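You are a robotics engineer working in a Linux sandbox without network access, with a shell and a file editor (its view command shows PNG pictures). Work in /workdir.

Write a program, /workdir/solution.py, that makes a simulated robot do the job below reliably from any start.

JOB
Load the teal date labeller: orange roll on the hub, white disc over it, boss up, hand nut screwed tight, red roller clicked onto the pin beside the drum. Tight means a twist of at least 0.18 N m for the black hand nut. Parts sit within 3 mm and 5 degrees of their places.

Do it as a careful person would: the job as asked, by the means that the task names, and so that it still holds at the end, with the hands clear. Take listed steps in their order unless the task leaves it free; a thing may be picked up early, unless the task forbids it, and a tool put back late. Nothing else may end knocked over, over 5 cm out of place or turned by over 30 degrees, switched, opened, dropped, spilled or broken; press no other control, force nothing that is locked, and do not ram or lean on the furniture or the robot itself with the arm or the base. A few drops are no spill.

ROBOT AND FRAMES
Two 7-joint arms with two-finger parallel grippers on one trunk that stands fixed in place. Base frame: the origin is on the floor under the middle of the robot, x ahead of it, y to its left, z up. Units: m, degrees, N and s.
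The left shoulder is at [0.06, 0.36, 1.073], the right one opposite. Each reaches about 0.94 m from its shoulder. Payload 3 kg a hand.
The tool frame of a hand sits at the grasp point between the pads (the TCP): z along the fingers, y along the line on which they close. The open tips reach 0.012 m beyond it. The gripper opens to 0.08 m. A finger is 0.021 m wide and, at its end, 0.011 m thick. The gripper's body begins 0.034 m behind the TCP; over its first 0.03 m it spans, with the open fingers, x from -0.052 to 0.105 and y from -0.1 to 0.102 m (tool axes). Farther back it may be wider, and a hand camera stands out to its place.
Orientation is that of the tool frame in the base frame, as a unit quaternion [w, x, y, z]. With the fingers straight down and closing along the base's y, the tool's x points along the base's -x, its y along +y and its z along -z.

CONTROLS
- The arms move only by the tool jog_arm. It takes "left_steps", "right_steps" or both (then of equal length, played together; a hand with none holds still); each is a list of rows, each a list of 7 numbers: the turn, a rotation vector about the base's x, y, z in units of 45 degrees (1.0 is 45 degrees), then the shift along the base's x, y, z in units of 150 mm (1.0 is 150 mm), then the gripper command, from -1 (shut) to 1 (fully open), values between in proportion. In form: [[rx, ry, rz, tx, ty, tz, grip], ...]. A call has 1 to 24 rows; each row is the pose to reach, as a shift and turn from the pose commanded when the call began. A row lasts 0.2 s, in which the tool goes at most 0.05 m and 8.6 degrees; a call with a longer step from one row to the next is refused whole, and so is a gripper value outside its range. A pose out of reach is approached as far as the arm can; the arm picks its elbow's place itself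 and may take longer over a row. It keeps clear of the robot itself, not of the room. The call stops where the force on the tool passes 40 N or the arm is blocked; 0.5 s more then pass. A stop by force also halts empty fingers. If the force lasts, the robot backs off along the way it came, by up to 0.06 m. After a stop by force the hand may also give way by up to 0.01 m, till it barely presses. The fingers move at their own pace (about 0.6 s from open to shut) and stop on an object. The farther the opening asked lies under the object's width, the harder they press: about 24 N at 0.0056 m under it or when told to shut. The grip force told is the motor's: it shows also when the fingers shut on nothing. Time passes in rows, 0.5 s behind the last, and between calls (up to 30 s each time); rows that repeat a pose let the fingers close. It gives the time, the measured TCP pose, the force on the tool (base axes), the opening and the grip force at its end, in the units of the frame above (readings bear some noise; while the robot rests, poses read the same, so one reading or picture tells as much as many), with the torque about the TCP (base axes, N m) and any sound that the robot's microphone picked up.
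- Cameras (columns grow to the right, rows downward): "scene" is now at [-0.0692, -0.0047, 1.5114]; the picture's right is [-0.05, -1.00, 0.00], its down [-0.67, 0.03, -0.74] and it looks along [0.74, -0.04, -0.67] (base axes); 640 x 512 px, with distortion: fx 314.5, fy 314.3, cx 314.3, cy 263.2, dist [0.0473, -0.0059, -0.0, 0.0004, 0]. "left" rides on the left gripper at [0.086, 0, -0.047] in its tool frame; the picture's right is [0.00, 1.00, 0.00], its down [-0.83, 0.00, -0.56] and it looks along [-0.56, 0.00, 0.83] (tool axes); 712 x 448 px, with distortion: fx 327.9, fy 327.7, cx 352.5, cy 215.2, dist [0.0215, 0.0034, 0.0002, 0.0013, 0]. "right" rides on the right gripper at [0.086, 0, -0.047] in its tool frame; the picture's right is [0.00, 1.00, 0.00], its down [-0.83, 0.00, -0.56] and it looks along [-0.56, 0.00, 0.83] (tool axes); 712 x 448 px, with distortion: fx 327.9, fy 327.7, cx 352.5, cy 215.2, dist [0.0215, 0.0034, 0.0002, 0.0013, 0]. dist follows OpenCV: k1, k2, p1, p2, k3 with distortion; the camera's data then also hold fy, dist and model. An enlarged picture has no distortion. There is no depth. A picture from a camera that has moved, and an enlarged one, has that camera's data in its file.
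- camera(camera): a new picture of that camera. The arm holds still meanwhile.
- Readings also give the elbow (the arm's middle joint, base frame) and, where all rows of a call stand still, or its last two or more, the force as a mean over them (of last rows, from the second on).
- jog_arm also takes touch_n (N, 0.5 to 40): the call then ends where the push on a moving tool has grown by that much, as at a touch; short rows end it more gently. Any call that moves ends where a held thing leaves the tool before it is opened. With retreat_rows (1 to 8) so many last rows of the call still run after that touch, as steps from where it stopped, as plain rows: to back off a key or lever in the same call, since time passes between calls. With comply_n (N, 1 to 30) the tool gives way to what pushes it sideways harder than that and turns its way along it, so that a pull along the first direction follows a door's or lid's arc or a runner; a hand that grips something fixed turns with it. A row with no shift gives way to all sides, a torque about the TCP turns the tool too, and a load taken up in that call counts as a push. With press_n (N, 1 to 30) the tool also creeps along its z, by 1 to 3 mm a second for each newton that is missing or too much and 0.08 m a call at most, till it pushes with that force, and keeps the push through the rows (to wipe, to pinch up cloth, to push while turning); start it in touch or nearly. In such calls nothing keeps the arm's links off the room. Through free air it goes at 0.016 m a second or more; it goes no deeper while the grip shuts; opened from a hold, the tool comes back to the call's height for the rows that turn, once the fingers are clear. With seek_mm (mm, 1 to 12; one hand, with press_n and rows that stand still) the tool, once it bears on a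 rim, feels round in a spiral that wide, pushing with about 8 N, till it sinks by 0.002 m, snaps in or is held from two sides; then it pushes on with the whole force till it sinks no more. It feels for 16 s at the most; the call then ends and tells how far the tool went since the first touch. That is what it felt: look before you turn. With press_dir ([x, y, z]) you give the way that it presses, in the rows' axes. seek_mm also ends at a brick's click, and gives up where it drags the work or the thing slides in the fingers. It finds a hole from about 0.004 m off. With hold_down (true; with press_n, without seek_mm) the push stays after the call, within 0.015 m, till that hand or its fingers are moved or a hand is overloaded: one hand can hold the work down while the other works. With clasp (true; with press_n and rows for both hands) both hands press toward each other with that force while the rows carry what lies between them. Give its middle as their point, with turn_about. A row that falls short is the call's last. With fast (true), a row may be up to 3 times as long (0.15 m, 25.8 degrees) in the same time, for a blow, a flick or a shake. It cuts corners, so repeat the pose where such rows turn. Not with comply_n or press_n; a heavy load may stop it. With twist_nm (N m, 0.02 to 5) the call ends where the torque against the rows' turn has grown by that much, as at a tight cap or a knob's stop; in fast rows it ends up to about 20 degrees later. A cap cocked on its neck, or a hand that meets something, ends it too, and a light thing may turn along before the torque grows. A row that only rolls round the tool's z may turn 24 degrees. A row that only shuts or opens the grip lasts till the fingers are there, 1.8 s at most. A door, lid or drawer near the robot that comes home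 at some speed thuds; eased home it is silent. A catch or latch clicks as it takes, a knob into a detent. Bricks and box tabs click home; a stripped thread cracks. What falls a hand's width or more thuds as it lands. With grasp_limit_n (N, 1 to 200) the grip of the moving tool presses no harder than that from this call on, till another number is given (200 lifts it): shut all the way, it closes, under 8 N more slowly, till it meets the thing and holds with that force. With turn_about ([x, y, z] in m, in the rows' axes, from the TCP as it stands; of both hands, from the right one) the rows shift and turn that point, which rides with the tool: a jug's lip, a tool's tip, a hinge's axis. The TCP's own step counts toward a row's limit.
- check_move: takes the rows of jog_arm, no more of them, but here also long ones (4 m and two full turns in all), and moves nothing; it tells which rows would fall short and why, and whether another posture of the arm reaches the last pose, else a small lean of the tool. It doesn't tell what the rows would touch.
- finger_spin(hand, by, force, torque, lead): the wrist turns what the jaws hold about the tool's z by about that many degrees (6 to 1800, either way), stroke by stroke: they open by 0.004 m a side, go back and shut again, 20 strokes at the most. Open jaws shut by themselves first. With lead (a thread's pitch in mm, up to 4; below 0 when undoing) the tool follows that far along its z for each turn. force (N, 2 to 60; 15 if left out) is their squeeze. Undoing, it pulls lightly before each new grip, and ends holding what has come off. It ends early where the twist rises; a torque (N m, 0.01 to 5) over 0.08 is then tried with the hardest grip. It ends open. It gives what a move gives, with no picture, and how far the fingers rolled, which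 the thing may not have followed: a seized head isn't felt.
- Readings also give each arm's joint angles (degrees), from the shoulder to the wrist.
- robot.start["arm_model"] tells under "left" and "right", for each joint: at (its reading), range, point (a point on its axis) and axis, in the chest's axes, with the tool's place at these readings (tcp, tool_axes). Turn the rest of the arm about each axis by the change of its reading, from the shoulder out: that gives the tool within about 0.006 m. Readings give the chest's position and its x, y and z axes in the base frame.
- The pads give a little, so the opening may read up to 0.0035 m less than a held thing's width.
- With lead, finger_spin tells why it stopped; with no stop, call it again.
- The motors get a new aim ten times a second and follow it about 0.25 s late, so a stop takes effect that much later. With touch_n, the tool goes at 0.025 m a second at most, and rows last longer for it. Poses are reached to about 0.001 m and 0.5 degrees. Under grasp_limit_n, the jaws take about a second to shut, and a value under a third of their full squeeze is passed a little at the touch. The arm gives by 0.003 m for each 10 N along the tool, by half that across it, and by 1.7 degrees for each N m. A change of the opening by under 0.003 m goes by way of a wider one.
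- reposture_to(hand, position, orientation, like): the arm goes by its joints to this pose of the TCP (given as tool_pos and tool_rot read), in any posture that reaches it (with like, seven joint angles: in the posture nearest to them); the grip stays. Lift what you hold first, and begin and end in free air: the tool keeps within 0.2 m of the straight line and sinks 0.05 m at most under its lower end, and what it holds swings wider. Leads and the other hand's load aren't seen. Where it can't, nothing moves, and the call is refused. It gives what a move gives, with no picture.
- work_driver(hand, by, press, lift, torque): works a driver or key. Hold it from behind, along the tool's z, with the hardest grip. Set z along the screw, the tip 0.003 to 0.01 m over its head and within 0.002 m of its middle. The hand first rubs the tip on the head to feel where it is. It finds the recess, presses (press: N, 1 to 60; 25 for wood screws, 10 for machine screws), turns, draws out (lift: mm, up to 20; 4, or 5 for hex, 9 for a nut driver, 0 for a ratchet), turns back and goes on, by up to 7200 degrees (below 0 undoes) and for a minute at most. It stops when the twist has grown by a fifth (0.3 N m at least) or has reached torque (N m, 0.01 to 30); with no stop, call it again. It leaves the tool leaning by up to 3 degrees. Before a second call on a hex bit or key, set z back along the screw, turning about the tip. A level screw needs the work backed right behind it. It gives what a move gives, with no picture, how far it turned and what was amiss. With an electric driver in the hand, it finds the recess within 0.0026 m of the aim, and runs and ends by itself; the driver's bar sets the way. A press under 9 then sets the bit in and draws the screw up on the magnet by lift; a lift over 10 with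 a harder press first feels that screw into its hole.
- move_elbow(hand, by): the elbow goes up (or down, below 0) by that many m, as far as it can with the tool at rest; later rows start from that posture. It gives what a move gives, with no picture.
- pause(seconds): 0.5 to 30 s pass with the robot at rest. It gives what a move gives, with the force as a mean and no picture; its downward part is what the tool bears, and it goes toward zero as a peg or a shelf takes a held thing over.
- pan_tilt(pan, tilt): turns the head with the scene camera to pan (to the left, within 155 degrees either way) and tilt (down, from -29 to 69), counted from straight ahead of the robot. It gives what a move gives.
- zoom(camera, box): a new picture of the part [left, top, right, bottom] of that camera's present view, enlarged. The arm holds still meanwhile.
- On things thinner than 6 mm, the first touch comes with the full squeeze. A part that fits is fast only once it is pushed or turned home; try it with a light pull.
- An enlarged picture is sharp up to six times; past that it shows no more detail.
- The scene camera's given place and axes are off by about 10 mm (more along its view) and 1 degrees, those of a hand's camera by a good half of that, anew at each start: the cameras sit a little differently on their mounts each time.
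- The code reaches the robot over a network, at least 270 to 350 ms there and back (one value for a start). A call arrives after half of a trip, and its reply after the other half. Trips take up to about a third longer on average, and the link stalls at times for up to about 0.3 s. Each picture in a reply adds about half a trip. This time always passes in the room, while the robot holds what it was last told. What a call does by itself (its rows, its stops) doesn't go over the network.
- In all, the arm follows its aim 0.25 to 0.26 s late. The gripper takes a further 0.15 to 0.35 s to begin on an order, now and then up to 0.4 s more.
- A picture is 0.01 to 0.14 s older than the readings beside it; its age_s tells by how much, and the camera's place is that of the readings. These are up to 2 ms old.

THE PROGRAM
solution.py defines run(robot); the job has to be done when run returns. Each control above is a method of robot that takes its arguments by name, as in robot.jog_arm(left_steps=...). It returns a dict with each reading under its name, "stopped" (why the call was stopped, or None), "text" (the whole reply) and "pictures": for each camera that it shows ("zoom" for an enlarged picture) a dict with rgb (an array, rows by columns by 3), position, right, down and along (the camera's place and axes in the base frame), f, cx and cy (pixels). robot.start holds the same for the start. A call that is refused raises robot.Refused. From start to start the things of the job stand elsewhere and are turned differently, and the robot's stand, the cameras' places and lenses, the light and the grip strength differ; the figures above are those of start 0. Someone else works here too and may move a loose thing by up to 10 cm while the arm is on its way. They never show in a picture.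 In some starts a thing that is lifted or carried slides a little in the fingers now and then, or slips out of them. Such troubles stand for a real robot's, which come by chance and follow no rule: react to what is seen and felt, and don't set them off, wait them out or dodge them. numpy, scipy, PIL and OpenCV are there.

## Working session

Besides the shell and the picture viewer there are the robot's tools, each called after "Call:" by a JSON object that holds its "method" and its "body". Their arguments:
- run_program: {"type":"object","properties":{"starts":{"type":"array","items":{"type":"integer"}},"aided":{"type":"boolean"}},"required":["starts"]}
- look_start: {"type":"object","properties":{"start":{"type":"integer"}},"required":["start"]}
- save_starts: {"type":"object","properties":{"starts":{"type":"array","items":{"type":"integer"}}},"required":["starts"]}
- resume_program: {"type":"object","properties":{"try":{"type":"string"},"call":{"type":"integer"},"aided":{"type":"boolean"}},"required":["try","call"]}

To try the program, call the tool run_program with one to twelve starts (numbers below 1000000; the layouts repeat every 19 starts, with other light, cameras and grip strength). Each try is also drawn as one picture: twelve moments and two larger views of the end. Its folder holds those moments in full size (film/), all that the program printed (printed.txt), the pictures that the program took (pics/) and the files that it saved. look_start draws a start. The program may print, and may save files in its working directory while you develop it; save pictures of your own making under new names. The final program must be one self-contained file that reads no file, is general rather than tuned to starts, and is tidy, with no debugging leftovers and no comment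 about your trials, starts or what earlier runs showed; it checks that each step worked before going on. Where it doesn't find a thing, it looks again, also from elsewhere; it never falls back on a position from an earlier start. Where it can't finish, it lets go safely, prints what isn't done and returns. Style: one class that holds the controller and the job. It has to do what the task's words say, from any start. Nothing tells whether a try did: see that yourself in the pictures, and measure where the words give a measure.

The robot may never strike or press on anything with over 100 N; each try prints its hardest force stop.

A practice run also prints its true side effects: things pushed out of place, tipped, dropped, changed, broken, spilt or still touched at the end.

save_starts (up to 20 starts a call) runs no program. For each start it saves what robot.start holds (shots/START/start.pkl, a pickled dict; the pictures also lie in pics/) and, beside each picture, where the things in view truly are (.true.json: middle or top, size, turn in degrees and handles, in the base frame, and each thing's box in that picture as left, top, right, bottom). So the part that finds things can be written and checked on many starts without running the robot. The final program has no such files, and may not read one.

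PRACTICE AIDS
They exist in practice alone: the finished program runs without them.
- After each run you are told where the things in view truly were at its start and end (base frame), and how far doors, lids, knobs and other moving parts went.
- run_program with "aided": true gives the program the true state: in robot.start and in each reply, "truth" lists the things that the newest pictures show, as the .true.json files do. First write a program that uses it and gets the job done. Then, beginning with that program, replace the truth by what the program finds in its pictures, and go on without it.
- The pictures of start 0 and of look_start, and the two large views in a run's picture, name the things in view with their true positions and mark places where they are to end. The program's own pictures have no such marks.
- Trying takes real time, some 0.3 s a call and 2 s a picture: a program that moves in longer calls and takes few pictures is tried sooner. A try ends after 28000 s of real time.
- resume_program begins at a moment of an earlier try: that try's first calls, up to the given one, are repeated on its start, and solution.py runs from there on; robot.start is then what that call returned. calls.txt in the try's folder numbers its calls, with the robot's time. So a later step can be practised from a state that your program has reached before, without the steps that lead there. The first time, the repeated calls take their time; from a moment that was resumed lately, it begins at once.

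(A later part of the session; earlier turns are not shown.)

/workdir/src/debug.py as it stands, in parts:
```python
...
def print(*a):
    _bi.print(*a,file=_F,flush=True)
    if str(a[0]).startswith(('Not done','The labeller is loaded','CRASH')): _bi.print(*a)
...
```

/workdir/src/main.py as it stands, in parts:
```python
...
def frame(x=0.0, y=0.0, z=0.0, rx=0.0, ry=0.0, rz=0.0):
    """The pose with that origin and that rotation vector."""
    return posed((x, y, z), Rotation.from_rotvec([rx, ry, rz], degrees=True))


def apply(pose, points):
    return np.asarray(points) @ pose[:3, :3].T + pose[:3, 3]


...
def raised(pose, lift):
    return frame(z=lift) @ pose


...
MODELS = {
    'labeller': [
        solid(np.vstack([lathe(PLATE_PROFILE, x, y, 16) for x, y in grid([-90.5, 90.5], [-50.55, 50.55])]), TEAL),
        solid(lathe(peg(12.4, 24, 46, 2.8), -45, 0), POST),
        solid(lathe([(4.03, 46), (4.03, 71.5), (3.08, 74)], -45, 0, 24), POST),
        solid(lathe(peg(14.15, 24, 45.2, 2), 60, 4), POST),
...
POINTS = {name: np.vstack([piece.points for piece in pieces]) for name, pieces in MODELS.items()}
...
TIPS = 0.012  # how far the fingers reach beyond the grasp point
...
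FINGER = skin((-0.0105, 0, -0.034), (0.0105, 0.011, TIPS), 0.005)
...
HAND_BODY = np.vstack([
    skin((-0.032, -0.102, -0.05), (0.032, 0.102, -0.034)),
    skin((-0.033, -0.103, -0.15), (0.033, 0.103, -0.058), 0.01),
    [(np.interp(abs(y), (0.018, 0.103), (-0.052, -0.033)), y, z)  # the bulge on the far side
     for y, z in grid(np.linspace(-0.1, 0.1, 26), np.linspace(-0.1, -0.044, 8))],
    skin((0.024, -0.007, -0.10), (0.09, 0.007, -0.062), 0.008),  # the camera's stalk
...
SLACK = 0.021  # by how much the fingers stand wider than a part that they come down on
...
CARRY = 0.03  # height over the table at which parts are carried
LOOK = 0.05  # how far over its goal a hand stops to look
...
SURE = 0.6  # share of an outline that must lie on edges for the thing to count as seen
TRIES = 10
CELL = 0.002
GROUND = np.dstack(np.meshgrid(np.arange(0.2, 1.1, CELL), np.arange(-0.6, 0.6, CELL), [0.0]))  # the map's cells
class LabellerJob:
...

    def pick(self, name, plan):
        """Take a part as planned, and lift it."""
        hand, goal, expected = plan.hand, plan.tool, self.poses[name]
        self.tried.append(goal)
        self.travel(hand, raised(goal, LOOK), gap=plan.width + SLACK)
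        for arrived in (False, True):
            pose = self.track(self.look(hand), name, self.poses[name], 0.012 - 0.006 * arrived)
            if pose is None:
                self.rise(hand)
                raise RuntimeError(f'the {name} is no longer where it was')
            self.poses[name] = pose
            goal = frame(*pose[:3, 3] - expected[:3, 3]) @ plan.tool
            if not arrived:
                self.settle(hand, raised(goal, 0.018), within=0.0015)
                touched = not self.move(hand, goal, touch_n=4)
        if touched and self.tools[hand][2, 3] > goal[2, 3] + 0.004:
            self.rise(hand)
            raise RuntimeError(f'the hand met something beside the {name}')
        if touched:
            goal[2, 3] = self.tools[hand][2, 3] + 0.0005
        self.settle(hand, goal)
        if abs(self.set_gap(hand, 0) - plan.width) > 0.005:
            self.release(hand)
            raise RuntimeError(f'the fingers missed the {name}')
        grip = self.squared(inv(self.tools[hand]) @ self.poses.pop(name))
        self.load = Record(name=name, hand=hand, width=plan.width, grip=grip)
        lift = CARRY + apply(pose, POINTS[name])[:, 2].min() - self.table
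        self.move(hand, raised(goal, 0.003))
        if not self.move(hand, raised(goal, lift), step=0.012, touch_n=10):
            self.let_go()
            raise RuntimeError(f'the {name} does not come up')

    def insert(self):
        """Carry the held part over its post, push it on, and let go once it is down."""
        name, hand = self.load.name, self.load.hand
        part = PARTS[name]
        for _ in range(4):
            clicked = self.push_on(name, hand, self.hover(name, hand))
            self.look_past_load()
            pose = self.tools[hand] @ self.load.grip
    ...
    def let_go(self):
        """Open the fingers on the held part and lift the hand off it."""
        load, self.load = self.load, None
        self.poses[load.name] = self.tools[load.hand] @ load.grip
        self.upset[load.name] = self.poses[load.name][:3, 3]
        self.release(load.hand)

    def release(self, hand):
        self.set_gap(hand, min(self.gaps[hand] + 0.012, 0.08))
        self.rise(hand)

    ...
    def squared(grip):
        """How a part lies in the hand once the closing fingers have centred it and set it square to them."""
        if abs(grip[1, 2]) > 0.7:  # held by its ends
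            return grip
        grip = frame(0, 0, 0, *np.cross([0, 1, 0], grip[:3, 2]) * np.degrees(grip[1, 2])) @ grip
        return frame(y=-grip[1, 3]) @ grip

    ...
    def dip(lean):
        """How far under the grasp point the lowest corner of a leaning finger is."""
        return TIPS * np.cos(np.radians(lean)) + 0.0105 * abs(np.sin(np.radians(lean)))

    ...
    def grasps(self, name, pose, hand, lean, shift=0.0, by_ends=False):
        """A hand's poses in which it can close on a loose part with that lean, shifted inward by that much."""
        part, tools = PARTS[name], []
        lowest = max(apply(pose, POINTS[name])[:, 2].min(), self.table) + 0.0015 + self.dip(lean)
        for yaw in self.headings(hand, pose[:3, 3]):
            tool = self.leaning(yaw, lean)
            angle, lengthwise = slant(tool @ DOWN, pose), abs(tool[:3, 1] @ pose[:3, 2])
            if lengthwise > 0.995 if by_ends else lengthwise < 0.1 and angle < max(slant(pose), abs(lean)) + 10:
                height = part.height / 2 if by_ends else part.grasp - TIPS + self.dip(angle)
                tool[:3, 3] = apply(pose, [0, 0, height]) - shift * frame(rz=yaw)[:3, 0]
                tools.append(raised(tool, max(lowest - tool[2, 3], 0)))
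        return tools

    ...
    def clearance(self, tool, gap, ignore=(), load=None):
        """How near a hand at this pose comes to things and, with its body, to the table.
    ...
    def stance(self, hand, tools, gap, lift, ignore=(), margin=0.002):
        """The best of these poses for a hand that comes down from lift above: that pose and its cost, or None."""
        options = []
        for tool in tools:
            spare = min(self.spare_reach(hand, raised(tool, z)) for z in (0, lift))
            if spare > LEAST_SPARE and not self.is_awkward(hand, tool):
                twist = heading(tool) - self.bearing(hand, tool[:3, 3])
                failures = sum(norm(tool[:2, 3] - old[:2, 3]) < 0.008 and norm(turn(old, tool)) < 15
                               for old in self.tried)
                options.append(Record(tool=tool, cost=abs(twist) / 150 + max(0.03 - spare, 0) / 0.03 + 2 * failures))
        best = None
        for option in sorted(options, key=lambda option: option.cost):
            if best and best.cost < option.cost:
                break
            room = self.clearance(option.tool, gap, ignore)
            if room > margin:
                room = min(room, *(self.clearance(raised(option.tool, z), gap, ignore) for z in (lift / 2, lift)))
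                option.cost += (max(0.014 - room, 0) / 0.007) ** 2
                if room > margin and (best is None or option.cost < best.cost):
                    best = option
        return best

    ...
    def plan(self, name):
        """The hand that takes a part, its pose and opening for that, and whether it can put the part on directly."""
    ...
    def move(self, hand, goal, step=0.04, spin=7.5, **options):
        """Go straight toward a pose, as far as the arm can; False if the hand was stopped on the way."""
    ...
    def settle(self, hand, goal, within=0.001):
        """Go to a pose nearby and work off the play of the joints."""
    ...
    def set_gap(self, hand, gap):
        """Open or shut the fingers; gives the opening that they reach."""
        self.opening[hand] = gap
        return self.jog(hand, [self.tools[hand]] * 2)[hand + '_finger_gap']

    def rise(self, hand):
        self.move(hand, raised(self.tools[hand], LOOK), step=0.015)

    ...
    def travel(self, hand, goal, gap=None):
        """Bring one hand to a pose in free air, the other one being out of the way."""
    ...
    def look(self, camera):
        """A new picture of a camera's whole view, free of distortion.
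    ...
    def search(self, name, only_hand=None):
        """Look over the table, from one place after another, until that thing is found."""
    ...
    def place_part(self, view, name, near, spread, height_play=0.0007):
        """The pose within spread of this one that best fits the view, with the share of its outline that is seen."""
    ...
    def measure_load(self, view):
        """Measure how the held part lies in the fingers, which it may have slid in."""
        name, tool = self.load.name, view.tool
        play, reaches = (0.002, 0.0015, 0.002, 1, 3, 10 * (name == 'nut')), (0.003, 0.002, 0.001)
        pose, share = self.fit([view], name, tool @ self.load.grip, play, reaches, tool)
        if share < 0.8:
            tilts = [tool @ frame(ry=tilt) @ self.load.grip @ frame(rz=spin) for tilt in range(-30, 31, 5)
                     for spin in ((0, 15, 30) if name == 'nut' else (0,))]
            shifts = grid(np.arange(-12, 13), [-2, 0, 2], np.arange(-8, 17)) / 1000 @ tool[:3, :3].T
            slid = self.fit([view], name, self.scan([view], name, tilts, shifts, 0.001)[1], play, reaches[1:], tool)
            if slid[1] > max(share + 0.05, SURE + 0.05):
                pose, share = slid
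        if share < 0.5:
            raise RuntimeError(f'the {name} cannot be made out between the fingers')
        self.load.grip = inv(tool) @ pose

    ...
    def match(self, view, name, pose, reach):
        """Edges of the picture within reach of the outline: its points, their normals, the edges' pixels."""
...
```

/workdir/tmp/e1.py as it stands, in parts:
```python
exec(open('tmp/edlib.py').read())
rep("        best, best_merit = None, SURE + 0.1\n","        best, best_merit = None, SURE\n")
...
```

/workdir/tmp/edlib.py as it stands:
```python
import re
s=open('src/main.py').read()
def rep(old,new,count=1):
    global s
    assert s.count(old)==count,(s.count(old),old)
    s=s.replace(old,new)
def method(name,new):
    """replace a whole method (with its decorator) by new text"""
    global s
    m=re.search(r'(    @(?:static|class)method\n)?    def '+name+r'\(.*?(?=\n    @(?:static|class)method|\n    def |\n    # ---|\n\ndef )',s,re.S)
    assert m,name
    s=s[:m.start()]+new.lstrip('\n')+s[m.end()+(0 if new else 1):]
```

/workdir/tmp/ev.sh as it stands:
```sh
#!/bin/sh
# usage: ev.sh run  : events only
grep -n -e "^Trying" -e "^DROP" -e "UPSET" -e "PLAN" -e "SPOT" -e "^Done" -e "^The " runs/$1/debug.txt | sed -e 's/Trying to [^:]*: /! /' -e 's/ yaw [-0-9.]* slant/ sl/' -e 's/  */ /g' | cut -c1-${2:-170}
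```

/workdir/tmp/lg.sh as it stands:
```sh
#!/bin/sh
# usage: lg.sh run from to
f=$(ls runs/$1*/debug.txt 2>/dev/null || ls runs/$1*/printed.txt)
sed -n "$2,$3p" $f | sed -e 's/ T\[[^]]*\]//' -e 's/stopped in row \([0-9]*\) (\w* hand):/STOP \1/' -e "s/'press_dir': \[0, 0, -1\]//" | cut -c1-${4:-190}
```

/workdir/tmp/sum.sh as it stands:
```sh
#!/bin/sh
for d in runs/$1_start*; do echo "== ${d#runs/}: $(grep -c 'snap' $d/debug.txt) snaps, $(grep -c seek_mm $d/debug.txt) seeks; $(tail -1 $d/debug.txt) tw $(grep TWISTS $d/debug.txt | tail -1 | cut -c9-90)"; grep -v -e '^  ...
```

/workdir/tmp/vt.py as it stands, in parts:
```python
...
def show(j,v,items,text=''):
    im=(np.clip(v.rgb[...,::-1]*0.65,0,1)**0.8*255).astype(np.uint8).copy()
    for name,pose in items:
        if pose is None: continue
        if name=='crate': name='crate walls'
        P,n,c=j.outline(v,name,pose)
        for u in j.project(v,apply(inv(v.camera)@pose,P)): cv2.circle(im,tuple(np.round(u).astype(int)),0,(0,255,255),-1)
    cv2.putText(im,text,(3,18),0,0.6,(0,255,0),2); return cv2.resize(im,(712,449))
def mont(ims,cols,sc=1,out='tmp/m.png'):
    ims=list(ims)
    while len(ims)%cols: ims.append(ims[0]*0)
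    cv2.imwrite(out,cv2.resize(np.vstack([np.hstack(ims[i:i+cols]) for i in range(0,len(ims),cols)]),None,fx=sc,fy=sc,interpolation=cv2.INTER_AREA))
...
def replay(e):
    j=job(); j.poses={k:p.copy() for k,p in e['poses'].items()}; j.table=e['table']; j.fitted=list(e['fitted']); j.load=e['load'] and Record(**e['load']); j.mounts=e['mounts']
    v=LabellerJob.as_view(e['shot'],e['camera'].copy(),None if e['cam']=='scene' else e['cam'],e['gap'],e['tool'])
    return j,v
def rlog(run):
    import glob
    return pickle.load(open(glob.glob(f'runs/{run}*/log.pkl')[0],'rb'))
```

Call:
{"method": "run_program", "body": {"starts": [1,2,8,4,6,10], "aided": true}}

```text
start 1: the program ran to its end; ended at 978 s after 297 calls; force stops 0; side effects: none; picture: runs/026_start1/film.png
truly, at the start (base frame, m): date labeller middle [0.605, -0.1, 0.887], turned -93.0 degrees; orange label roll middle [0.532, 0.089, 0.861], turned 68.0 degrees; white guide disc middle [0.662, 0.08, 0.858], turned -30.0 degrees; black hand nut middle [0.543, -0.262, 0.858], turned -119.0 degrees; red ink roller middle [0.74, -0.176, 0.87], turned -135.0 degrees; bench scale tare button middle [0.739, 0.175, 0.869], slid to -0.0 (shut 0.0, open 0.002); scale power switch middle [0.739, 0.288, 0.872], turned to -9.0 degrees (shut -9.0, open 9.0); goods-in card middle [0.805, 0.045, 0.85], turned -87.0 degrees; bench scale middle [0.825, 0.23, 0.859], turned -90.0 degrees
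truly, at the end (base frame, m): date labeller middle [0.605, -0.1, 0.887], turned -93.0 degrees; orange label roll middle [0.607, -0.055, 0.885], turned 62.0 degrees; white guide disc middle [0.607, -0.054, 0.904], turned -39.0 degrees; black hand nut middle [0.588, -0.119, 0.882], turned 62.0 degrees; red ink roller middle [0.74, -0.176, 0.87], turned -135.0 degrees
truly, parts that move: bench scale tare button slides from 0 (shut) to 2 (open) mm: -0 at the start, -0 to -0 on the way, -0 at the end; scale power switch turns from -9 (shut) to 9 (open) degrees: -9 at the start, -9 to -9 on the way, -9 at the end; ink pad lid turns from 0 (shut) to 175 (open) degrees: -0 at the start, -0 to -0 on the way, -0 at the end; print key slides from 0 (shut) to 3 (open) mm: -0 at the start, -0 to -0 on the way, -0 at the end; printer power switch turns from -9 (shut) to 9 (open) degrees: -9 at the start, -9 to -9 on the way, -9 at the end; printer lid latch slides from 0 (shut) to 7 (open) mm: -0 at the start, -0 to -0 on the way, -0 at the end
Not done: put the nut on the stud; screw the nut tight; click the roller onto its pin

start 2: the program ran to its end; ended at 780 s after 368 calls; force stops 0; side effects: none; picture: runs/026_start2/film.png
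truly, at the start (base frame, m): date labeller middle [0.623, 0.033, 0.887], turned -101.0 degrees; orange label roll middle [0.583, 0.244, 0.861], turned -98.0 degrees; white guide disc middle [0.712, 0.24, 0.858], turned 68.0 degrees; black hand nut middle [0.606, -0.128, 0.858], turned 84.0 degrees; red ink roller middle [0.717, -0.117, 0.87], turned 125.0 degrees; bench scale tare button middle [0.789, 0.325, 0.869], slid to -0.0 (shut 0.0, open 0.002)
truly, at the end (base frame, m): date labeller middle [0.623, 0.033, 0.887], turned -101.0 degrees; orange label roll middle [0.632, 0.077, 0.885], turned -112.0 degrees; white guide disc middle [0.632, 0.077, 0.904], turned 8.0 degrees; black hand nut middle [0.631, 0.077, 0.921], turned 46.0 degrees; red ink roller middle [0.637, -0.007, 0.894], turned -72.0 degrees
truly, parts that move: bench scale tare button slides from 0 (shut) to 2 (open) mm: -0 at the start, -0 to -0 on the way, -0 at the end; scale power switch turns from -9 (shut) to 9 (open) degrees: -9 at the start, -9 to -9 on the way, -9 at the end; ink pad lid turns from 0 (shut) to 175 (open) degrees: -0 at the start, -0 to -0 on the way, -0 at the end; print key slides from 0 (shut) to 3 (open) mm: -0 at the start, -0 to -0 on the way, -0 at the end; printer lid latch slides from 0 (shut) to 7 (open) mm: -0 at the start, -0 to -0 on the way, -0 at the end; printer power switch turns from -9 (shut) to 9 (open) degrees: -9 at the start, -9 to -9 on the way, -9 at the end
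The labeller is loaded.

start 8: the program ran to its end; ended at 893 s after 252 calls; force stops 0; side effects: none; picture: runs/026_start8/film.png
truly, at the start (base frame, m): date labeller middle [0.669, -0.025, 0.887], turned -96.0 degrees; orange label roll middle [0.686, 0.144, 0.861], turned -50.0 degrees; white guide disc middle [0.788, 0.051, 0.858], turned -85.0 degrees; black hand nut middle [0.645, -0.169, 0.858], turned 6.0 degrees; red ink roller middle [0.779, -0.047, 0.87], turned -13.0 degrees
truly, at the end (base frame, m): date labeller middle [0.669, -0.025, 0.887], turned -96.0 degrees; orange label roll middle [0.674, 0.019, 0.885], turned -12.0 degrees; white guide disc middle [0.673, 0.019, 0.904], turned -118.0 degrees; black hand nut middle [0.665, -0.05, 0.89], turned -175.0 degrees; red ink roller middle [0.779, -0.047, 0.87], turned -13.0 degrees
truly, parts that move: bench scale tare button slides from 0 (shut) to 2 (open) mm: -0 at the start, -0 to -0 on the way, -0 at the end; ink pad lid turns from 0 (shut) to 175 (open) degrees: -0 at the start, -0 to -0 on the way, -0 at the end; scale power switch turns from -9 (shut) to 9 (open) degrees: -9 at the start, -9 to -9 on the way, -9 at the end; print key slides from 0 (shut) to 3 (open) mm: -0 at the start, -0 to -0 on the way, -0 at the end
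Not done: put the nut on the stud; screw the nut tight; click the roller onto its pin

start 4: the program ran to its end; ended at 1211 s after 550 calls; force stops 0; side effects: none; picture: runs/026_start4/film.png
truly, at the start (base frame, m): date labeller middle [0.635, -0.027, 0.887], turned -89.0 degrees; orange label roll middle [0.547, 0.123, 0.861], turned 72.0 degrees; white guide disc middle [0.649, 0.178, 0.858], turned -104.0 degrees; black hand nut middle [0.54, -0.078, 0.858], turned 167.0 degrees; red ink roller middle [0.615, -0.166, 0.87], turned -17.0 degrees; bench scale tare button middle [0.789, 0.275, 0.869], slid to -0.0 (shut 0.0, open 0.002); scale power switch middle [0.789, 0.388, 0.872], turned to -9.0 degrees (shut -9.0, open 9.0); bench scale middle [0.875, 0.33, 0.859], turned -90.0 degrees
truly, at the end (base frame, m): date labeller middle [0.636, -0.025, 0.887], turned -90.0 degrees; orange label roll middle [0.637, 0.02, 0.885], turned 70.0 degrees; white guide disc middle [0.637, 0.02, 0.904], turned -68.0 degrees; black hand nut middle [0.637, 0.02, 0.921], turned -171.0 degrees; red ink roller middle [0.658, -0.061, 0.894], turned 46.0 degrees
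truly, parts that move: bench scale tare button slides from 0 (shut) to 2 (open) mm: -0 at the start, -0 to -0 on the way, -0 at the end; scale power switch turns from -9 (shut) to 9 (open) degrees: -9 at the start, -9 to -9 on the way, -9 at the end; ink pad lid turns from 0 (shut) to 175 (open) degrees: -0 at the start, -0 to -0 on the way, -0 at the end
The labeller is loaded.

start 6: the program ran to its end; ended at 735 s after 257 calls; force stops 0; side effects: none; picture: runs/026_start6/film.png
truly, at the start (base frame, m): date labeller middle [0.644, -0.068, 0.887], turned 86.0 degrees; orange label roll middle [0.568, 0.119, 0.861], turned 34.0 degrees; white guide disc middle [0.764, -0.033, 0.858], turned 71.0 degrees; black hand nut middle [0.548, -0.071, 0.858], turned 170.0 degrees; red ink roller middle [0.776, -0.109, 0.87], turned -10.0 degrees; bench scale tare button middle [0.789, 0.225, 0.869], slid to -0.0 (shut 0.0, open 0.002); scale power switch middle [0.789, 0.338, 0.872], turned to -9.0 degrees (shut -9.0, open 9.0); bench scale middle [0.875, 0.28, 0.859], turned -90.0 degrees; goods-in card middle [0.855, 0.095, 0.85], turned -87.0 degrees
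truly, at the end (base frame, m): date labeller middle [0.644, -0.068, 0.887], turned 86.0 degrees; orange label roll middle [0.641, -0.112, 0.885], turned -43.0 degrees; white guide disc middle [0.641, -0.113, 0.904], turned 97.0 degrees; black hand nut middle [0.576, -0.025, 0.862], turned -20.0 degrees; red ink roller middle [0.776, -0.109, 0.87], turned -10.0 degrees
truly, parts that move: bench scale tare button slides from 0 (shut) to 2 (open) mm: -0 at the start, -0 to -0 on the way, -0 at the end; scale power switch turns from -9 (shut) to 9 (open) degrees: -9 at the start, -9 to -9 on the way, -9 at the end; ink pad lid turns from 0 (shut) to 175 (open) degrees: -0 at the start, -0 to -0 on the way, -0 at the end; print key slides from 0 (shut) to 3 (open) mm: -0 at the start, -0 to -0 on the way, -0 at the end
Not done: put the nut on the stud; screw the nut tight; click the roller onto its pin

start 10: the program ran to its end; ended at 952 s after 432 calls; force stops 0; side effects: none; picture: runs/026_start10/film.png
truly, at the start (base frame, m): date labeller middle [0.551, -0.069, 0.887], turned -87.0 degrees; orange label roll middle [0.528, 0.103, 0.861], turned -37.0 degrees; white guide disc middle [0.672, -0.036, 0.858], turned 80.0 degrees; black hand nut middle [0.445, -0.057, 0.858], turned 146.0 degrees; red ink roller middle [0.638, -0.257, 0.87], turned 176.0 degrees; bench scale tare button middle [0.689, 0.225, 0.869], slid to -0.0 (shut 0.0, open 0.002); goods-in card middle [0.755, 0.095, 0.85], turned -87.0 degrees; scale power switch middle [0.689, 0.338, 0.872], turned to -9.0 degrees (shut -9.0, open 9.0); bench scale middle [0.775, 0.28, 0.859], turned -90.0 degrees
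truly, at the end (base frame, m): date labeller middle [0.551, -0.069, 0.887], turned -87.0 degrees; orange label roll middle [0.549, -0.024, 0.885], turned 96.0 degrees; white guide disc middle [0.549, -0.025, 0.904], turned 111.0 degrees; black hand nut middle [0.549, -0.024, 0.921], turned 64.0 degrees; red ink roller middle [0.575, -0.104, 0.894], turned 122.0 degrees
truly, parts that move: bench scale tare button slides from 0 (shut) to 2 (open) mm: -0 at the start, -0 to -0 on the way, -0 at the end; scale power switch turns from -9 (shut) to 9 (open) degrees: -9 at the start, -9 to -9 on the way, -9 at the end; ink pad lid turns from 0 (shut) to 175 (open) degrees: -0 at the start, -0 to -0 on the way, -0 at the end; print key slides from 0 (shut) to 3 (open) mm: -0 at the start, -0 to -0 on the way, -0 at the end; printer lid latch slides from 0 (shut) to 7 (open) mm: -0 at the start, -0 to -0 on the way, -0 at the end; printer power switch turns from -9 (shut) to 9 (open) degrees: -9 at the start, -9 to -9 on the way, -9 at the end
The labeller is loaded.
```

```bash
cd /workdir; tmp/sum.sh 026; for k in 1 8 6; do echo == $k; tmp/ev.sh 026_start$k 150 | awk '/DROP nut/{f=1} f' | head -9; done; grep -h -e UNW -e NARROW runs/026*/debug.txt | cut -c1-150
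```

```text
== 026_start1: 0 snaps, 0 seeks; real 1473 cpu 484 calls 297 sim 977.5 tw 
      1 the nut is no longer where it was.
      1 DROP nut way [588.9 -90.4 952.9] yaw 29.0 slant 179.8
      1 dropped on purpose.
      2 the hand met something beside the nut.
      1 the fingers missed the nut.
      1 the nut is no longer where it was.
      1 the fingers missed the nut.
      2 the nut is no longer where it was.
      1 the fingers missed the nut.
      1 Not done: put the nut on the stud; screw the nut tight; click the roller onto its pin
== 026_start10: 1 snaps, 0 seeks; real 1399 cpu 188 calls 432 sim 952.0 tw  [0.09, 0.13, 0.21, 0.19, 0.03, 0.26, 0.19, 0.15, 0.41, 0.48]
      1 DROP roll way [544.4  -6.8 957. ] yaw -37.9 slant 179.7
      1 dropped on purpose.
      1 DROP nut tip [564.2 127.1 931.2] yaw 16.8 slant 125.1
      1 dropped on purpose.
      1 DROP roller tip [533.  125.3 928.2] yaw -28.3 slant 124.8
      1 dropped on purpose.
      1 UNWIND right [ 488.9  127.1 1075. ] yaw 142.0 slant 153.4 [163.8, -66.6, -88.0, 90.1, -41.9, 81.8, -68.7]
      1 UNWOUND right [ 468.7  100.7 1120.2] yaw -0.0 slant 179.9 [51.0, 10.2, -2.9, 98.1, 0.6, 71.6, 48.0]
      1 the arm cannot follow its way.
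== 026_start2: 1 snaps, 0 seeks; real 1169 cpu 119 calls 368 sim 780.0 tw  [0.08, 0.12, 0.23, 0.26, 0.23, 0.44]
      1 DROP disc way [669.  149.9 957.3] yaw -26.5 slant 180.0
      1 dropped on purpose.
      1 DROP nut way [626.   26.4 952.3] yaw -26.5 slant 179.7
      1 dropped on purpose.
      1 the nut is no longer where it was.
      1 DROP roller tip [624.8 193.3 931.8] yaw 48.6 slant 125.2
      1 dropped on purpose.
== 026_start4: 1 snaps, 0 seeks; real 1629 cpu 268 calls 550 sim 1210.9 tw  [0.15, 0.13, 0.19, 0.29, 0.33]
      1 DROP roll way [605.7  46.4 958.2] yaw -31.1 slant 179.7
      1 dropped on purpose.
      1 DROP disc way [637.9  81.6 957. ] yaw -30.7 slant 179.7
      1 dropped on purpose.
      1 DROP nut way [582.7 -34.2 953. ] yaw 33.1 slant 179.7
      1 dropped on purpose.
      1 the nut does not come up.
      1 the fingers missed the nut.
      1 DROP roller tip [636.8 153.7 927.5] yaw -51.2 slant 124.8
      1 dropped on purpose.
== 026_start6: 0 snaps, 0 seeks; real 1166 cpu 301 calls 257 sim 734.9 tw 
      1 DROP roll way [622.4 -57.4 959.3] yaw -38.9 slant 179.8
      1 dropped on purpose.
      1 the roll is no longer where it was.
      1 DROP nut way [ 639.5 -113.   953.8] yaw -39.0 slant 179.6
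      1 dropped on purpose.
      1 no hand can get at the nut.
      1 the nut is no longer where it was.
      1 no hand can get at the nut.
      1 the nut is no longer where it was.
      1 no hand can get at the nut.
      1 the nut is no longer where it was.
      1 no hand can get at the nut.
      1 the nut is no longer where it was.
      1 no hand can get at the nut.
      1 Not done: put the nut on the stud; screw the nut tight; click the roller onto its pin
  LOAD disc change [ 0.1 -0.2  3.9] [ 0.  0. -0.] now [-0.5 -0.2 22.2]
== 026_start8: 0 snaps, 0 seeks; real 1444 cpu 482 calls 252 sim 893.1 tw 
      1 the roll slipped out of the fingers.
      1 DROP roll way [682.9  81.4 960.3] yaw -29.2 slant 179.5
      1 dropped on purpose.
      1 the disc is no longer where it was.
      1 DROP nut way [664.8 -58.5 953.6] yaw 31.6 slant 179.3
      1 dropped on purpose.
      9 no hand can get at the nut.
      1 Not done: put the nut on the stud; screw the nut tight; click the roller onto its pin
== 1
183:DROP nut way [588.9 -90.4 952.9] sl 179.8
186:! dropped on purpose.
201: UPSET nut None mid False truth [0.591, -0.118, 0.882] yaw 62.0 tilt 180 [0.874, 0.891] 15.0s
208: UPSET nut [ 590.1 -117.5 891.5] sl 179.9 mid [ 590.2 -117.5 883. ] truth [0.591, -0.118, 0.882] yaw 62.0 tilt 180 [0.874, 0.891] 18.3s
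209: PLAN nut right lean 28 yaw 130 VIA TABLE cost 17.6 13.9s
222:! the hand met something beside the nut.
237: UPSET nut None mid False truth [0.591, -0.118, 0.882] yaw 62.0 tilt 180 [0.874, 0.891] 39.4s
243: UPSET nut [ 589.9 -117.6 891.6] sl 180.0 mid [ 589.9 -117.6 883.1] truth [0.591, -0.118, 0.882] yaw 62.0 tilt 180 [0.874, 0.891] 28.4s
244: PLAN nut right lean 28 yaw 130 VIA TABLE cost 19.9 12.1s
== 8
270:DROP nut way [664.8 -58.5 953.6] sl 179.3
273:! dropped on purpose.
288: UPSET nut [666.5 -58.3 890.6] sl 90.5 mid [665.7 -49.8 890.6] truth [0.665, -0.05, 0.89] yaw -175.0 tilt 90 [0.873, 0.907] 45.0s
289:! no hand can get at the nut.
302: UPSET nut None mid False truth [0.665, -0.05, 0.89] yaw -175.0 tilt 90 [0.873, 0.907] 33.6s
309: UPSET nut None mid False truth [0.665, -0.05, 0.89] yaw -175.0 tilt 90 [0.873, 0.907] 24.3s
314: UPSET nut None mid False truth [0.665, -0.05, 0.89] yaw -175.0 tilt 90 [0.873, 0.907] 36.4s
320: UPSET nut None mid False truth [0.665, -0.05, 0.89] yaw -175.0 tilt 90 [0.873, 0.907] 15.4s
325: UPSET nut [666.4 -58.3 890.9] sl 90.3 mid [665.6 -49.9 890.8] truth [0.665, -0.05, 0.89] yaw -175.0 tilt 90 [0.873, 0.907] 23.5s
== 6
267:DROP nut way [ 639.5 -113. 953.8] sl 179.6
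270:! dropped on purpose.
285: UPSET nut [577.7 -24.6 854.9] sl 24.4 mid [574.6 -26.2 862.7] truth [0.576, -0.025, 0.862] yaw -20.0 tilt 34 [0.842, 0.882] 39.1s
286:! no hand can get at the nut.
299: UPSET nut [579.6 -24.7 855.4] sl 32.8 mid [575.3 -26.4 862.5] truth [0.576, -0.025, 0.862] yaw -20.0 tilt 34 [0.842, 0.882] 14.9s
300: PLAN nut right lean 14 yaw 13 direct cost 4.0 1.0s
307:! the nut is no longer where it was.
322: UPSET nut [578.9 -23.2 854.9] sl 31.5 mid [575.3 -25.8 862.2] truth [0.576, -0.025, 0.862] yaw -20.0 tilt 34 [0.842, 0.882] 21.4s
323:! no hand can get at the nut.
  NARROW 4.2
  NARROW 3.4
UNWIND right [ 488.9  127.1 1075. ] yaw 142.0 slant 153.4 [163.8, -66.6, -88.0, 90.1, -41.9, 81.8, -68.7]
UNWOUND right [ 468.7  100.7 1120.2] yaw -0.0 slant 179.9 [51.0, 10.2, -2.9, 98.1, 0.6, 71.6, 48.0]
  NARROW 3.5
```

```bash
cd /workdir && f() { tmp/lg.sh $1 $2 $3 400 | grep -v -e "follow_lab" -e "find roller" | sed -e "s/{'[a-z]* hand out of reach, approached as far as the arm can'/OOR/" -e 's/ F\[[^]]*\]//' -e 's/  */ /g' | cut -c1-${4:-165}; }; tmp/ev.sh 026_start1 120 | awk '/DROP nut/{f=1} f' | grep -e PLAN -e '!' ; f 026_start1 213 222; n=$(grep -n "fingers missed" runs/026_start1/debug.txt | head -1 | cut -d: -f1); f 026_start1 $((n-12)) $n; n=$(grep -n "no longer" runs/026_start1/debug.txt | sed -n 2p | cut -d: -f1); f 026_start1 $((n-7)) $n;  f 026_start6 300 307
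```

```text
186:! dropped on purpose.
209: PLAN nut right lean 28 yaw 130 VIA TABLE cost 17.6 13.9s
222:! the hand met something beside the nut.
244: PLAN nut right lean 28 yaw 130 VIA TABLE cost 19.9 12.1s
256:! the hand met something beside the nut.
278: PLAN nut left lean 0 yaw -57 VIA TABLE cost 21.8 16.3s
291:! the fingers missed the nut.
314: PLAN nut right lean 28 yaw 120 VIA TABLE cost 21.6 15.6s
325:! the nut is no longer where it was.
347: PLAN nut right lean 0 yaw 125 VIA TABLE cost 22.0 18.8s
364:! the fingers missed the nut.
386: PLAN nut right lean 28 yaw 115 VIA TABLE cost 19.5 13.9s
397:! the nut is no longer where it was.
419: PLAN nut right lean 28 yaw 115 VIA TABLE cost 21.7 21.9s
431:! the nut is no longer where it was.
453: PLAN nut left lean 0 yaw -57 VIA TABLE cost 23.4 16.3s
466:! the fingers missed the nut.
 c140 t324.9 r n4 at [ 592.6 -121.2 944.1] yaw 130 err [-0.7 0.2 -0.1] 0.1 gap 0.0526 0.0 
 LOOK 38 c141 right pick
 fit nut [place_part] [ 590.1 -118. 891.7] yaw -27.6 slant 179.9 share 0.84 moved [-0. -0.5 0.2] truth [0.591, -0.118, 0.882] yaw 62.0 tilt 180 [0.874, 0.891]
 c142 t327.0 r n3 at [ 594.9 -122.4 911.1] yaw 129 err [ 1.6 -0.5 -1.3] 0.2 gap 0.0526 0.1 
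 c143 t328.8 r n1 at [ 593.4 -121.4 911.4] yaw 129 err [ 0.1 0.5 -1. ] 0.2 gap 0.0526 0.1 
 c144 t330.5 r n1 {'touch_n': 4} at [ 592.5 -121.4 901.8] yaw 130 err [-0.8 0.5 7.4] 0.1 gap 0.0526 0.0 STOP 1 the force on the tool changed by as muc 
 LOOK 39 c145 right pick
 fit nut [place_part] [ 590.4 -118.9 891.5] yaw -28.3 slant 179.9 share 0.73 moved [-0.7 2.1 -0.2] truth [0.591, -0.118, 0.882] yaw 62.0 tilt 180 [0.874, 0.891]
 c146 t332.7 r n4 at [ 592.7 -122.3 951.9] yaw 130 err [ 1.3 -1.4 -0.3] 0.2 gap 0.0526 0.0 
Trying to put the nut on the stud: the hand met something beside the nut.
 c178 t498.6 l n2 at [ 537.4 179.9 1069.9] yaw -57 err [ 0.1 0.5 -0.1] 0.2 gap 0.0529 0.1 
 c179 t501.1 l n8 at [ 592.9 -122.8 1070.4] yaw -57 err [ 0.2 -1.1 0.5] 0.2 gap 0.0529 0.1 
 c180 t502.6 l n3 at [ 593.4 -122.6 951.6] yaw -57 err [ 0.7 -0.9 1. ] 0.2 gap 0.0529 0.1 
 LOOK 50 c181 left pick
 fit nut [place_part] [ 589.8 -118. 891.6] yaw -28.6 slant 179.9 share 0.79 moved [-0.2 -0.4 0. ] truth [0.591, -0.118, 0.882] yaw 62.0 tilt 180 [0.874, 0.891]
 c182 t504.8 l n3 at [ 592.2 -121.4 918.7] yaw -57 err [-0.3 0.8 0.1] 0.4 gap 0.0529 0.1 
 c183 t506.3 l n1 {'touch_n': 4} at [ 593.1 -121.7 900.9] yaw -57 err [0.6 0.5 0.3] 0.3 gap 0.0529 0.0 
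 LOOK 51 c184 left pick
 fit nut [place_part] [ 589.8 -118.4 891.5] yaw -28.4 slant 179.9 share 0.72 moved [ 0. -0.4 -0.1] truth [0.591, -0.118, 0.882] yaw 62.0 tilt 180 [0.874, 0.891]
 c185 t508.8 l n2 at [ 593.2 -121.7 900.9] yaw -57 err [ 0.5 0.4 -0. ] 0.1 gap 0.0165 38.2 
 c186 t510.8 l n2 at [ 593.2 -121.7 900.9] yaw -57 err [0. 0. 0.] 0.0 gap 0.0287 0.0 
 c187 t512.5 l n4 at [ 592.9 -121.9 950.1] yaw -57 err [-0.3 -0.2 -0.8] 0.0 gap 0.0287 0.0 
Trying to put the nut on the stud: the fingers missed the nut.
 c203 t600.7 r n4 at [ 590. -118.2 944.3] yaw 119 err [ 0.3 -0.5 0.5] 0.3 gap 0.0529 0.0 
 LOOK 56 c204 right pick
 fit nut [place_part] [ 589.3 -117.9 891.3] yaw -27.7 slant 179.9 share 0.86 moved [-0.3 -0.2 0.1] truth [0.591, -0.118, 0.882] yaw 62.0 tilt 180 [0.874, 0.891]
 c205 t602.9 r n3 at [ 590.4 -118.4 911.3] yaw 119 err [ 1.1 -0.5 -0.6] 0.2 gap 0.0529 0.1 
 c206 t604.5 r n1 {'touch_n': 4} at [ 589.5 -117.8 894.2] yaw 119 err [0.2 0.1 0.3] 0.2 gap 0.0529 0.1 
 LOOK 57 c207 right pick
 c208 t606.8 r n4 at [ 589. -116.6 944.6] yaw 120 err [0.2 0.7 0.1] 0.5 gap 0.0529 0.0 
Trying to put the nut on the stud: the nut is no longer where it was.
 PLAN nut right lean 14 yaw 13 direct cost 4.0 1.0s
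 c177 t410.2 r n2 at [ 463.1 11.7 1069.7] yaw -17 err [-0.4 0.9 0. ] 0.1 gap 0.0529 0.0 
 c178 t412.3 r n6 at [ 565.2 -30.3 1069.8] yaw 13 err [-0.6 -1. 0.1] 0.2 gap 0.0529 0.1 
 c179 t413.9 r n4 at [567. -25.6 921.3] yaw 13 err [1.2 3.7 1. ] 0.3 gap 0.0529 0.0 
 LOOK 48 c180 right pick
 fit nut [place_part] [580. -24.3 855.8] yaw -148.8 slant 32.8 share 0.49 moved [-0.6 0.4 0.4] truth [0.576, -0.025, 0.862] yaw -20.0 tilt 34 [0.842, 0.882]
 c181 t416.1 r n4 at [566.5 -27.4 970.8] yaw 13 err [-0.8 -1.6 -1. ] 0.1 gap 0.0529 0.1 
Trying to put the nut on the stud: the nut is no longer where it was.
```

```bash
cd /workdir && python3 - <<'E'
import sys; sys.path.insert(0,'tmp')
from vt import *
ims=[]
for run,idx in (('026_start1',(39,51,57)),('026_start6',(47,48)),('026_start8',(50,))):
    log=rlog(run)
    for i in idx:
        e=log[min(i,len(log)-1)]; j,v=replay(e); ims.append(show(j,v,list(j.poses.items()),f'{run} {i}'))
mont(ims,2)
E
```

```text
(no output)
```

View /workdir/tmp/m.png

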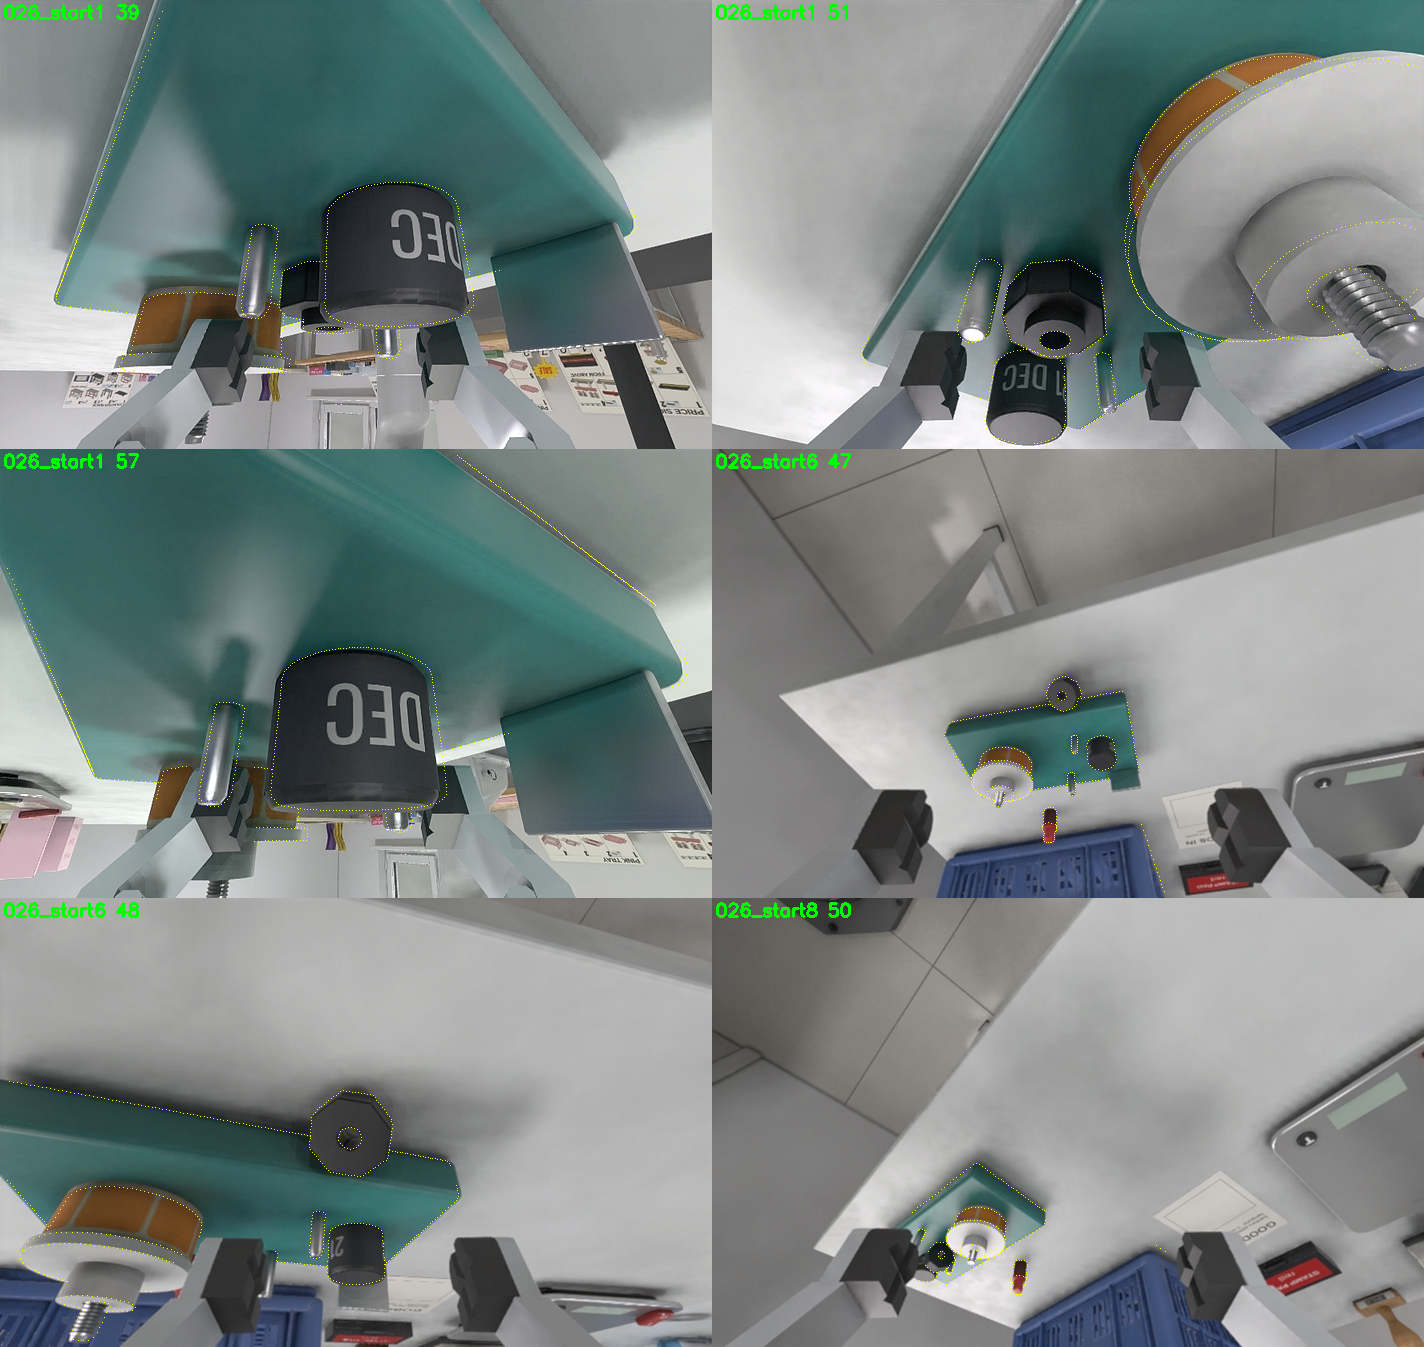

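```bash
cd /workdir && python3 - <<'E'
import re,glob,numpy as np
seen=set()
for f in sorted(glob.glob('runs/0[12]*/debug.txt')):
    L=open(f).read().split('\n'); n=int(re.search(r'start(\d+)',f).group(1))
    for k,l in enumerate(L):
        if 'slipped out' in l and l.startswith('Trying'):
            J=[x for x in L[max(0,k-14):k] if re.match(r'\s+c\d+',x)]
            P=[(float(re.search(r' t(\S+)',x).group(1)),np.array(re.search(r'at \[(.*?)\]',x).group(1).split(),float),float(re.search(r'gap (\S+)',x).group(1)),float(re.search(r'gap \S+ (\S+)',x).group(1))) for x in J]
            g=[i for i,p in enumerate(P) if p[3]>15]
            if not g: print(f,'?'); continue
            a=P[g[0]]; b=P[-3]; up=[x for x in L[k:k+60] if 'UPSET' in x or ('find '+l.split('the ')[-2].split()[0]) in x][:1]
            m=up and re.search(r'truth.*?tilt (\d+)',up[0])
            print(f[5:-10],l.split(': ')[-1][:16],'after %.1fs'%(b[0]-a[0]),'moved',(b[1]-a[1]).round(0),m and m.group(0))
E
ls runs | sed 's/.*start//' | sort -n | uniq | wc -l
```

```text
018_start13 the nut slipped  after 1.9s moved [ 1.  0. 51.] truth [0.656, -0.132, 0.858] yaw -17.0 tilt 180
018_start15 the roll slipped after 0.0s moved [0. 0. 0.] truth [0.527, 0.069, 0.861] yaw 50.0 tilt 0
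018_start23 the nut slipped  after 0.0s moved [0. 0. 0.] truth [0.55, -0.168, 0.858] yaw -176.0 tilt 0
021_start49 the roll slipped after 4.0s moved [-0. -1. 28.] truth [0.81, -0.129, 0.87] yaw -148.0 tilt 0
021_start6 the roll slipped after 4.4s moved [-2. -2. 31.] truth [0.776, -0.109, 0.87] yaw -10.0 tilt 0
024_start7 the disc slipped after 7.9s moved [-76. -86.  88.] truth [0.699, 0.22, 0.858] yaw -147.0 tilt 0
024_start7 the nut slipped  after 4.9s moved [ 1. -0. 31.] truth [0.583, -0.112, 0.858] yaw -108.0 tilt 0
025_start8 the roll slipped after 7.6s moved [ -0.   0. 105.] truth [0.779, -0.047, 0.87] yaw -13.0 tilt 0
026_start8 the roll slipped after 5.4s moved [-0. -0. 30.] truth [0.779, -0.047, 0.87] yaw -13.0 tilt 0
31
```

```bash
cd /workdir && python3 - <<'E'
import sys; sys.path.insert(0,'tmp')
from vt import *
e=rlog('026_start1')[39]; j,v=replay(e)
f=FINGER+[0,e['gap']/2,0]; F=np.vstack([f,f*[1,-1,1]])
for nm,B in (('body',HAND_BODY),('finger',F)):
    P=apply(v.tool,B)
    for n in j.poses:
        loc=apply(inv(j.poses[n]),P)
        for k,pc in enumerate(MODELS[n]):
            if pc.planes is None: continue
            d=(pc.planes[:,:3]@loc.T+pc.planes[:,3:]).max(0); m=d.argmin()
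            if d[m]<0.014: print(nm,n,k,round(d[m]*1000,1),'tool pt',(B[m]*1000).round(0),'loc',(loc[m]*1000).round(0))
print(len(HAND_BODY))
E
grep -h "c144 " runs/026_start1/debug.txt | cut -c1-200
```

```text
finger labeller 0 12.3 tool pt [ 10. -37.  12.] loc [-2. 20. 36.]
finger labeller 4 4.2 tool pt [-10.  26.  12.] loc [ 27. -40.  46.]
finger labeller 6 3.9 tool pt [10. 44. -6.] loc [ 59. -35.  52.]
finger roll 0 13.9 tool pt [  2. -37.  12.] loc [ 17. -37.  16.]
finger roll 1 2.6 tool pt [-10. -37.  12.] loc [  9. -29.  22.]
finger disc 0 0.3 tool pt [-10. -37.  12.] loc [ 10. -28.  -0.]
finger nut 0 10.6 tool pt [ 10. -26.   7.] loc [-18.  20.   1.]
2648
   c144 t330.5 r n1 {'touch_n': 4} at [ 592.5 -121.4  901.8] yaw 130 err [-0.8  0.5  7.4] 0.1 F[-0.7, 1.4, 0.8] T[-0.01, 0.04, -0.04] gap 0.0526 0.0 stopped in row 1 (right hand): the force on the too
```

```bash
cd /workdir && cat > tmp/e.py <<'E'
exec(open('tmp/edlib.py').read())
rep("part.grasp - TIPS + self.dip(angle)\n","part.grasp - TIPS + self.dip(min(angle, 90))\n")
rep('''                room = min(room, *(self.clearance(raised(option.tool, z), gap, ignore) for z in (lift / 2, lift)))
''','''                way_down = [raised(option.tool, lift * share) for share in (0.2, 0.4, 0.7, 1)]
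                room = min(room, *(self.clearance(tool, gap, ignore) for tool in way_down))
''')
method('pick','''
    def pick(self, name, plan):
        """Take a part as planned, and lift it."""
        hand, pose = plan.hand, self.poses[name]
        goal = self.reach_for(name, plan)
        if abs(self.set_gap(hand, 0) - plan.width) > 0.005:
            self.release(hand)
            raise RuntimeError(f'the fingers missed the {name}')
        grip = self.squared(inv(self.tools[hand]) @ self.poses.pop(name))
        self.load = Record(name=name, hand=hand, width=plan.width, grip=grip)
        lift = CARRY + apply(pose, POINTS[name])[:, 2].min() - self.table
        self.move(hand, raised(goal, 0.003))
        if not self.move(hand, raised(goal, lift), step=0.012, touch_n=10):
            self.let_go()
            raise RuntimeError(f'the {name} does not come up')

    def reach_for(self, name, plan):
        """Bring the open fingers down round a part, looking on the way; gives the hand's pose there."""
        hand, expected = plan.hand, self.poses[name]
        self.tried.append(plan.tool)
        self.travel(hand, raised(plan.tool, LOOK), gap=plan.width + SLACK)
        pose, share = self.place_part(self.look(hand), name, expected, 0.012)
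        if share < (FAINT if name in self.upset else SURE):
            self.rise(hand)
            raise RuntimeError(f'the {name} is no longer where it was')
        goal = frame(*pose[:3, 3] - expected[:3, 3]) @ plan.tool
        self.settle(hand, raised(goal, 0.018), within=0.0015)
        touched = not self.move(hand, goal, touch_n=4)
        if touched and self.tools[hand][2, 3] > goal[2, 3] + 0.004:
            self.rise(hand)
            raise RuntimeError(f'the hand met something beside the {name}')
        closer, share = self.place_part(self.look(hand), name, pose, 0.006)
        self.poses[name] = closer if share > SURE else pose
        goal = frame(*self.poses[name][:3, 3] - expected[:3, 3]) @ plan.tool
        if touched:
            goal[2, 3] = self.tools[hand][2, 3] + 0.0005
        self.settle(hand, goal)
        return goal
''')
rep('''TRIES = 10
''','''FAINT = 0.45  # the share that will do for a thing that is known to be there
TRIES = 10
''')
rep("        if share < 0.5:\n            raise RuntimeError(f'the {name} cannot be made out","        if share < FAINT:\n            raise RuntimeError(f'the {name} cannot be made out")
open('src/main.py','w').write(s)
E
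python3 tmp/e.py; grep -n "self.track(" src/main.py; awk 'length>120{print FILENAME": "FNR": "length}' src/main.py
```

```text
332:        pose = self.track(view, name, pose, 0.003)
420:        pose = self.track(view, 'nut', self.seat('nut'), 0.003, height_play=0.004)
src/main.py: 127: 121
src/main.py: 674: 121
src/main.py: 681: 126
src/main.py: 697: 123
src/main.py: 778: 128
src/main.py: 918: 121
src/main.py: 1056: 122
src/main.py: 1061: 125
src/main.py: 1194: 123
src/main.py: 1225: 121
```

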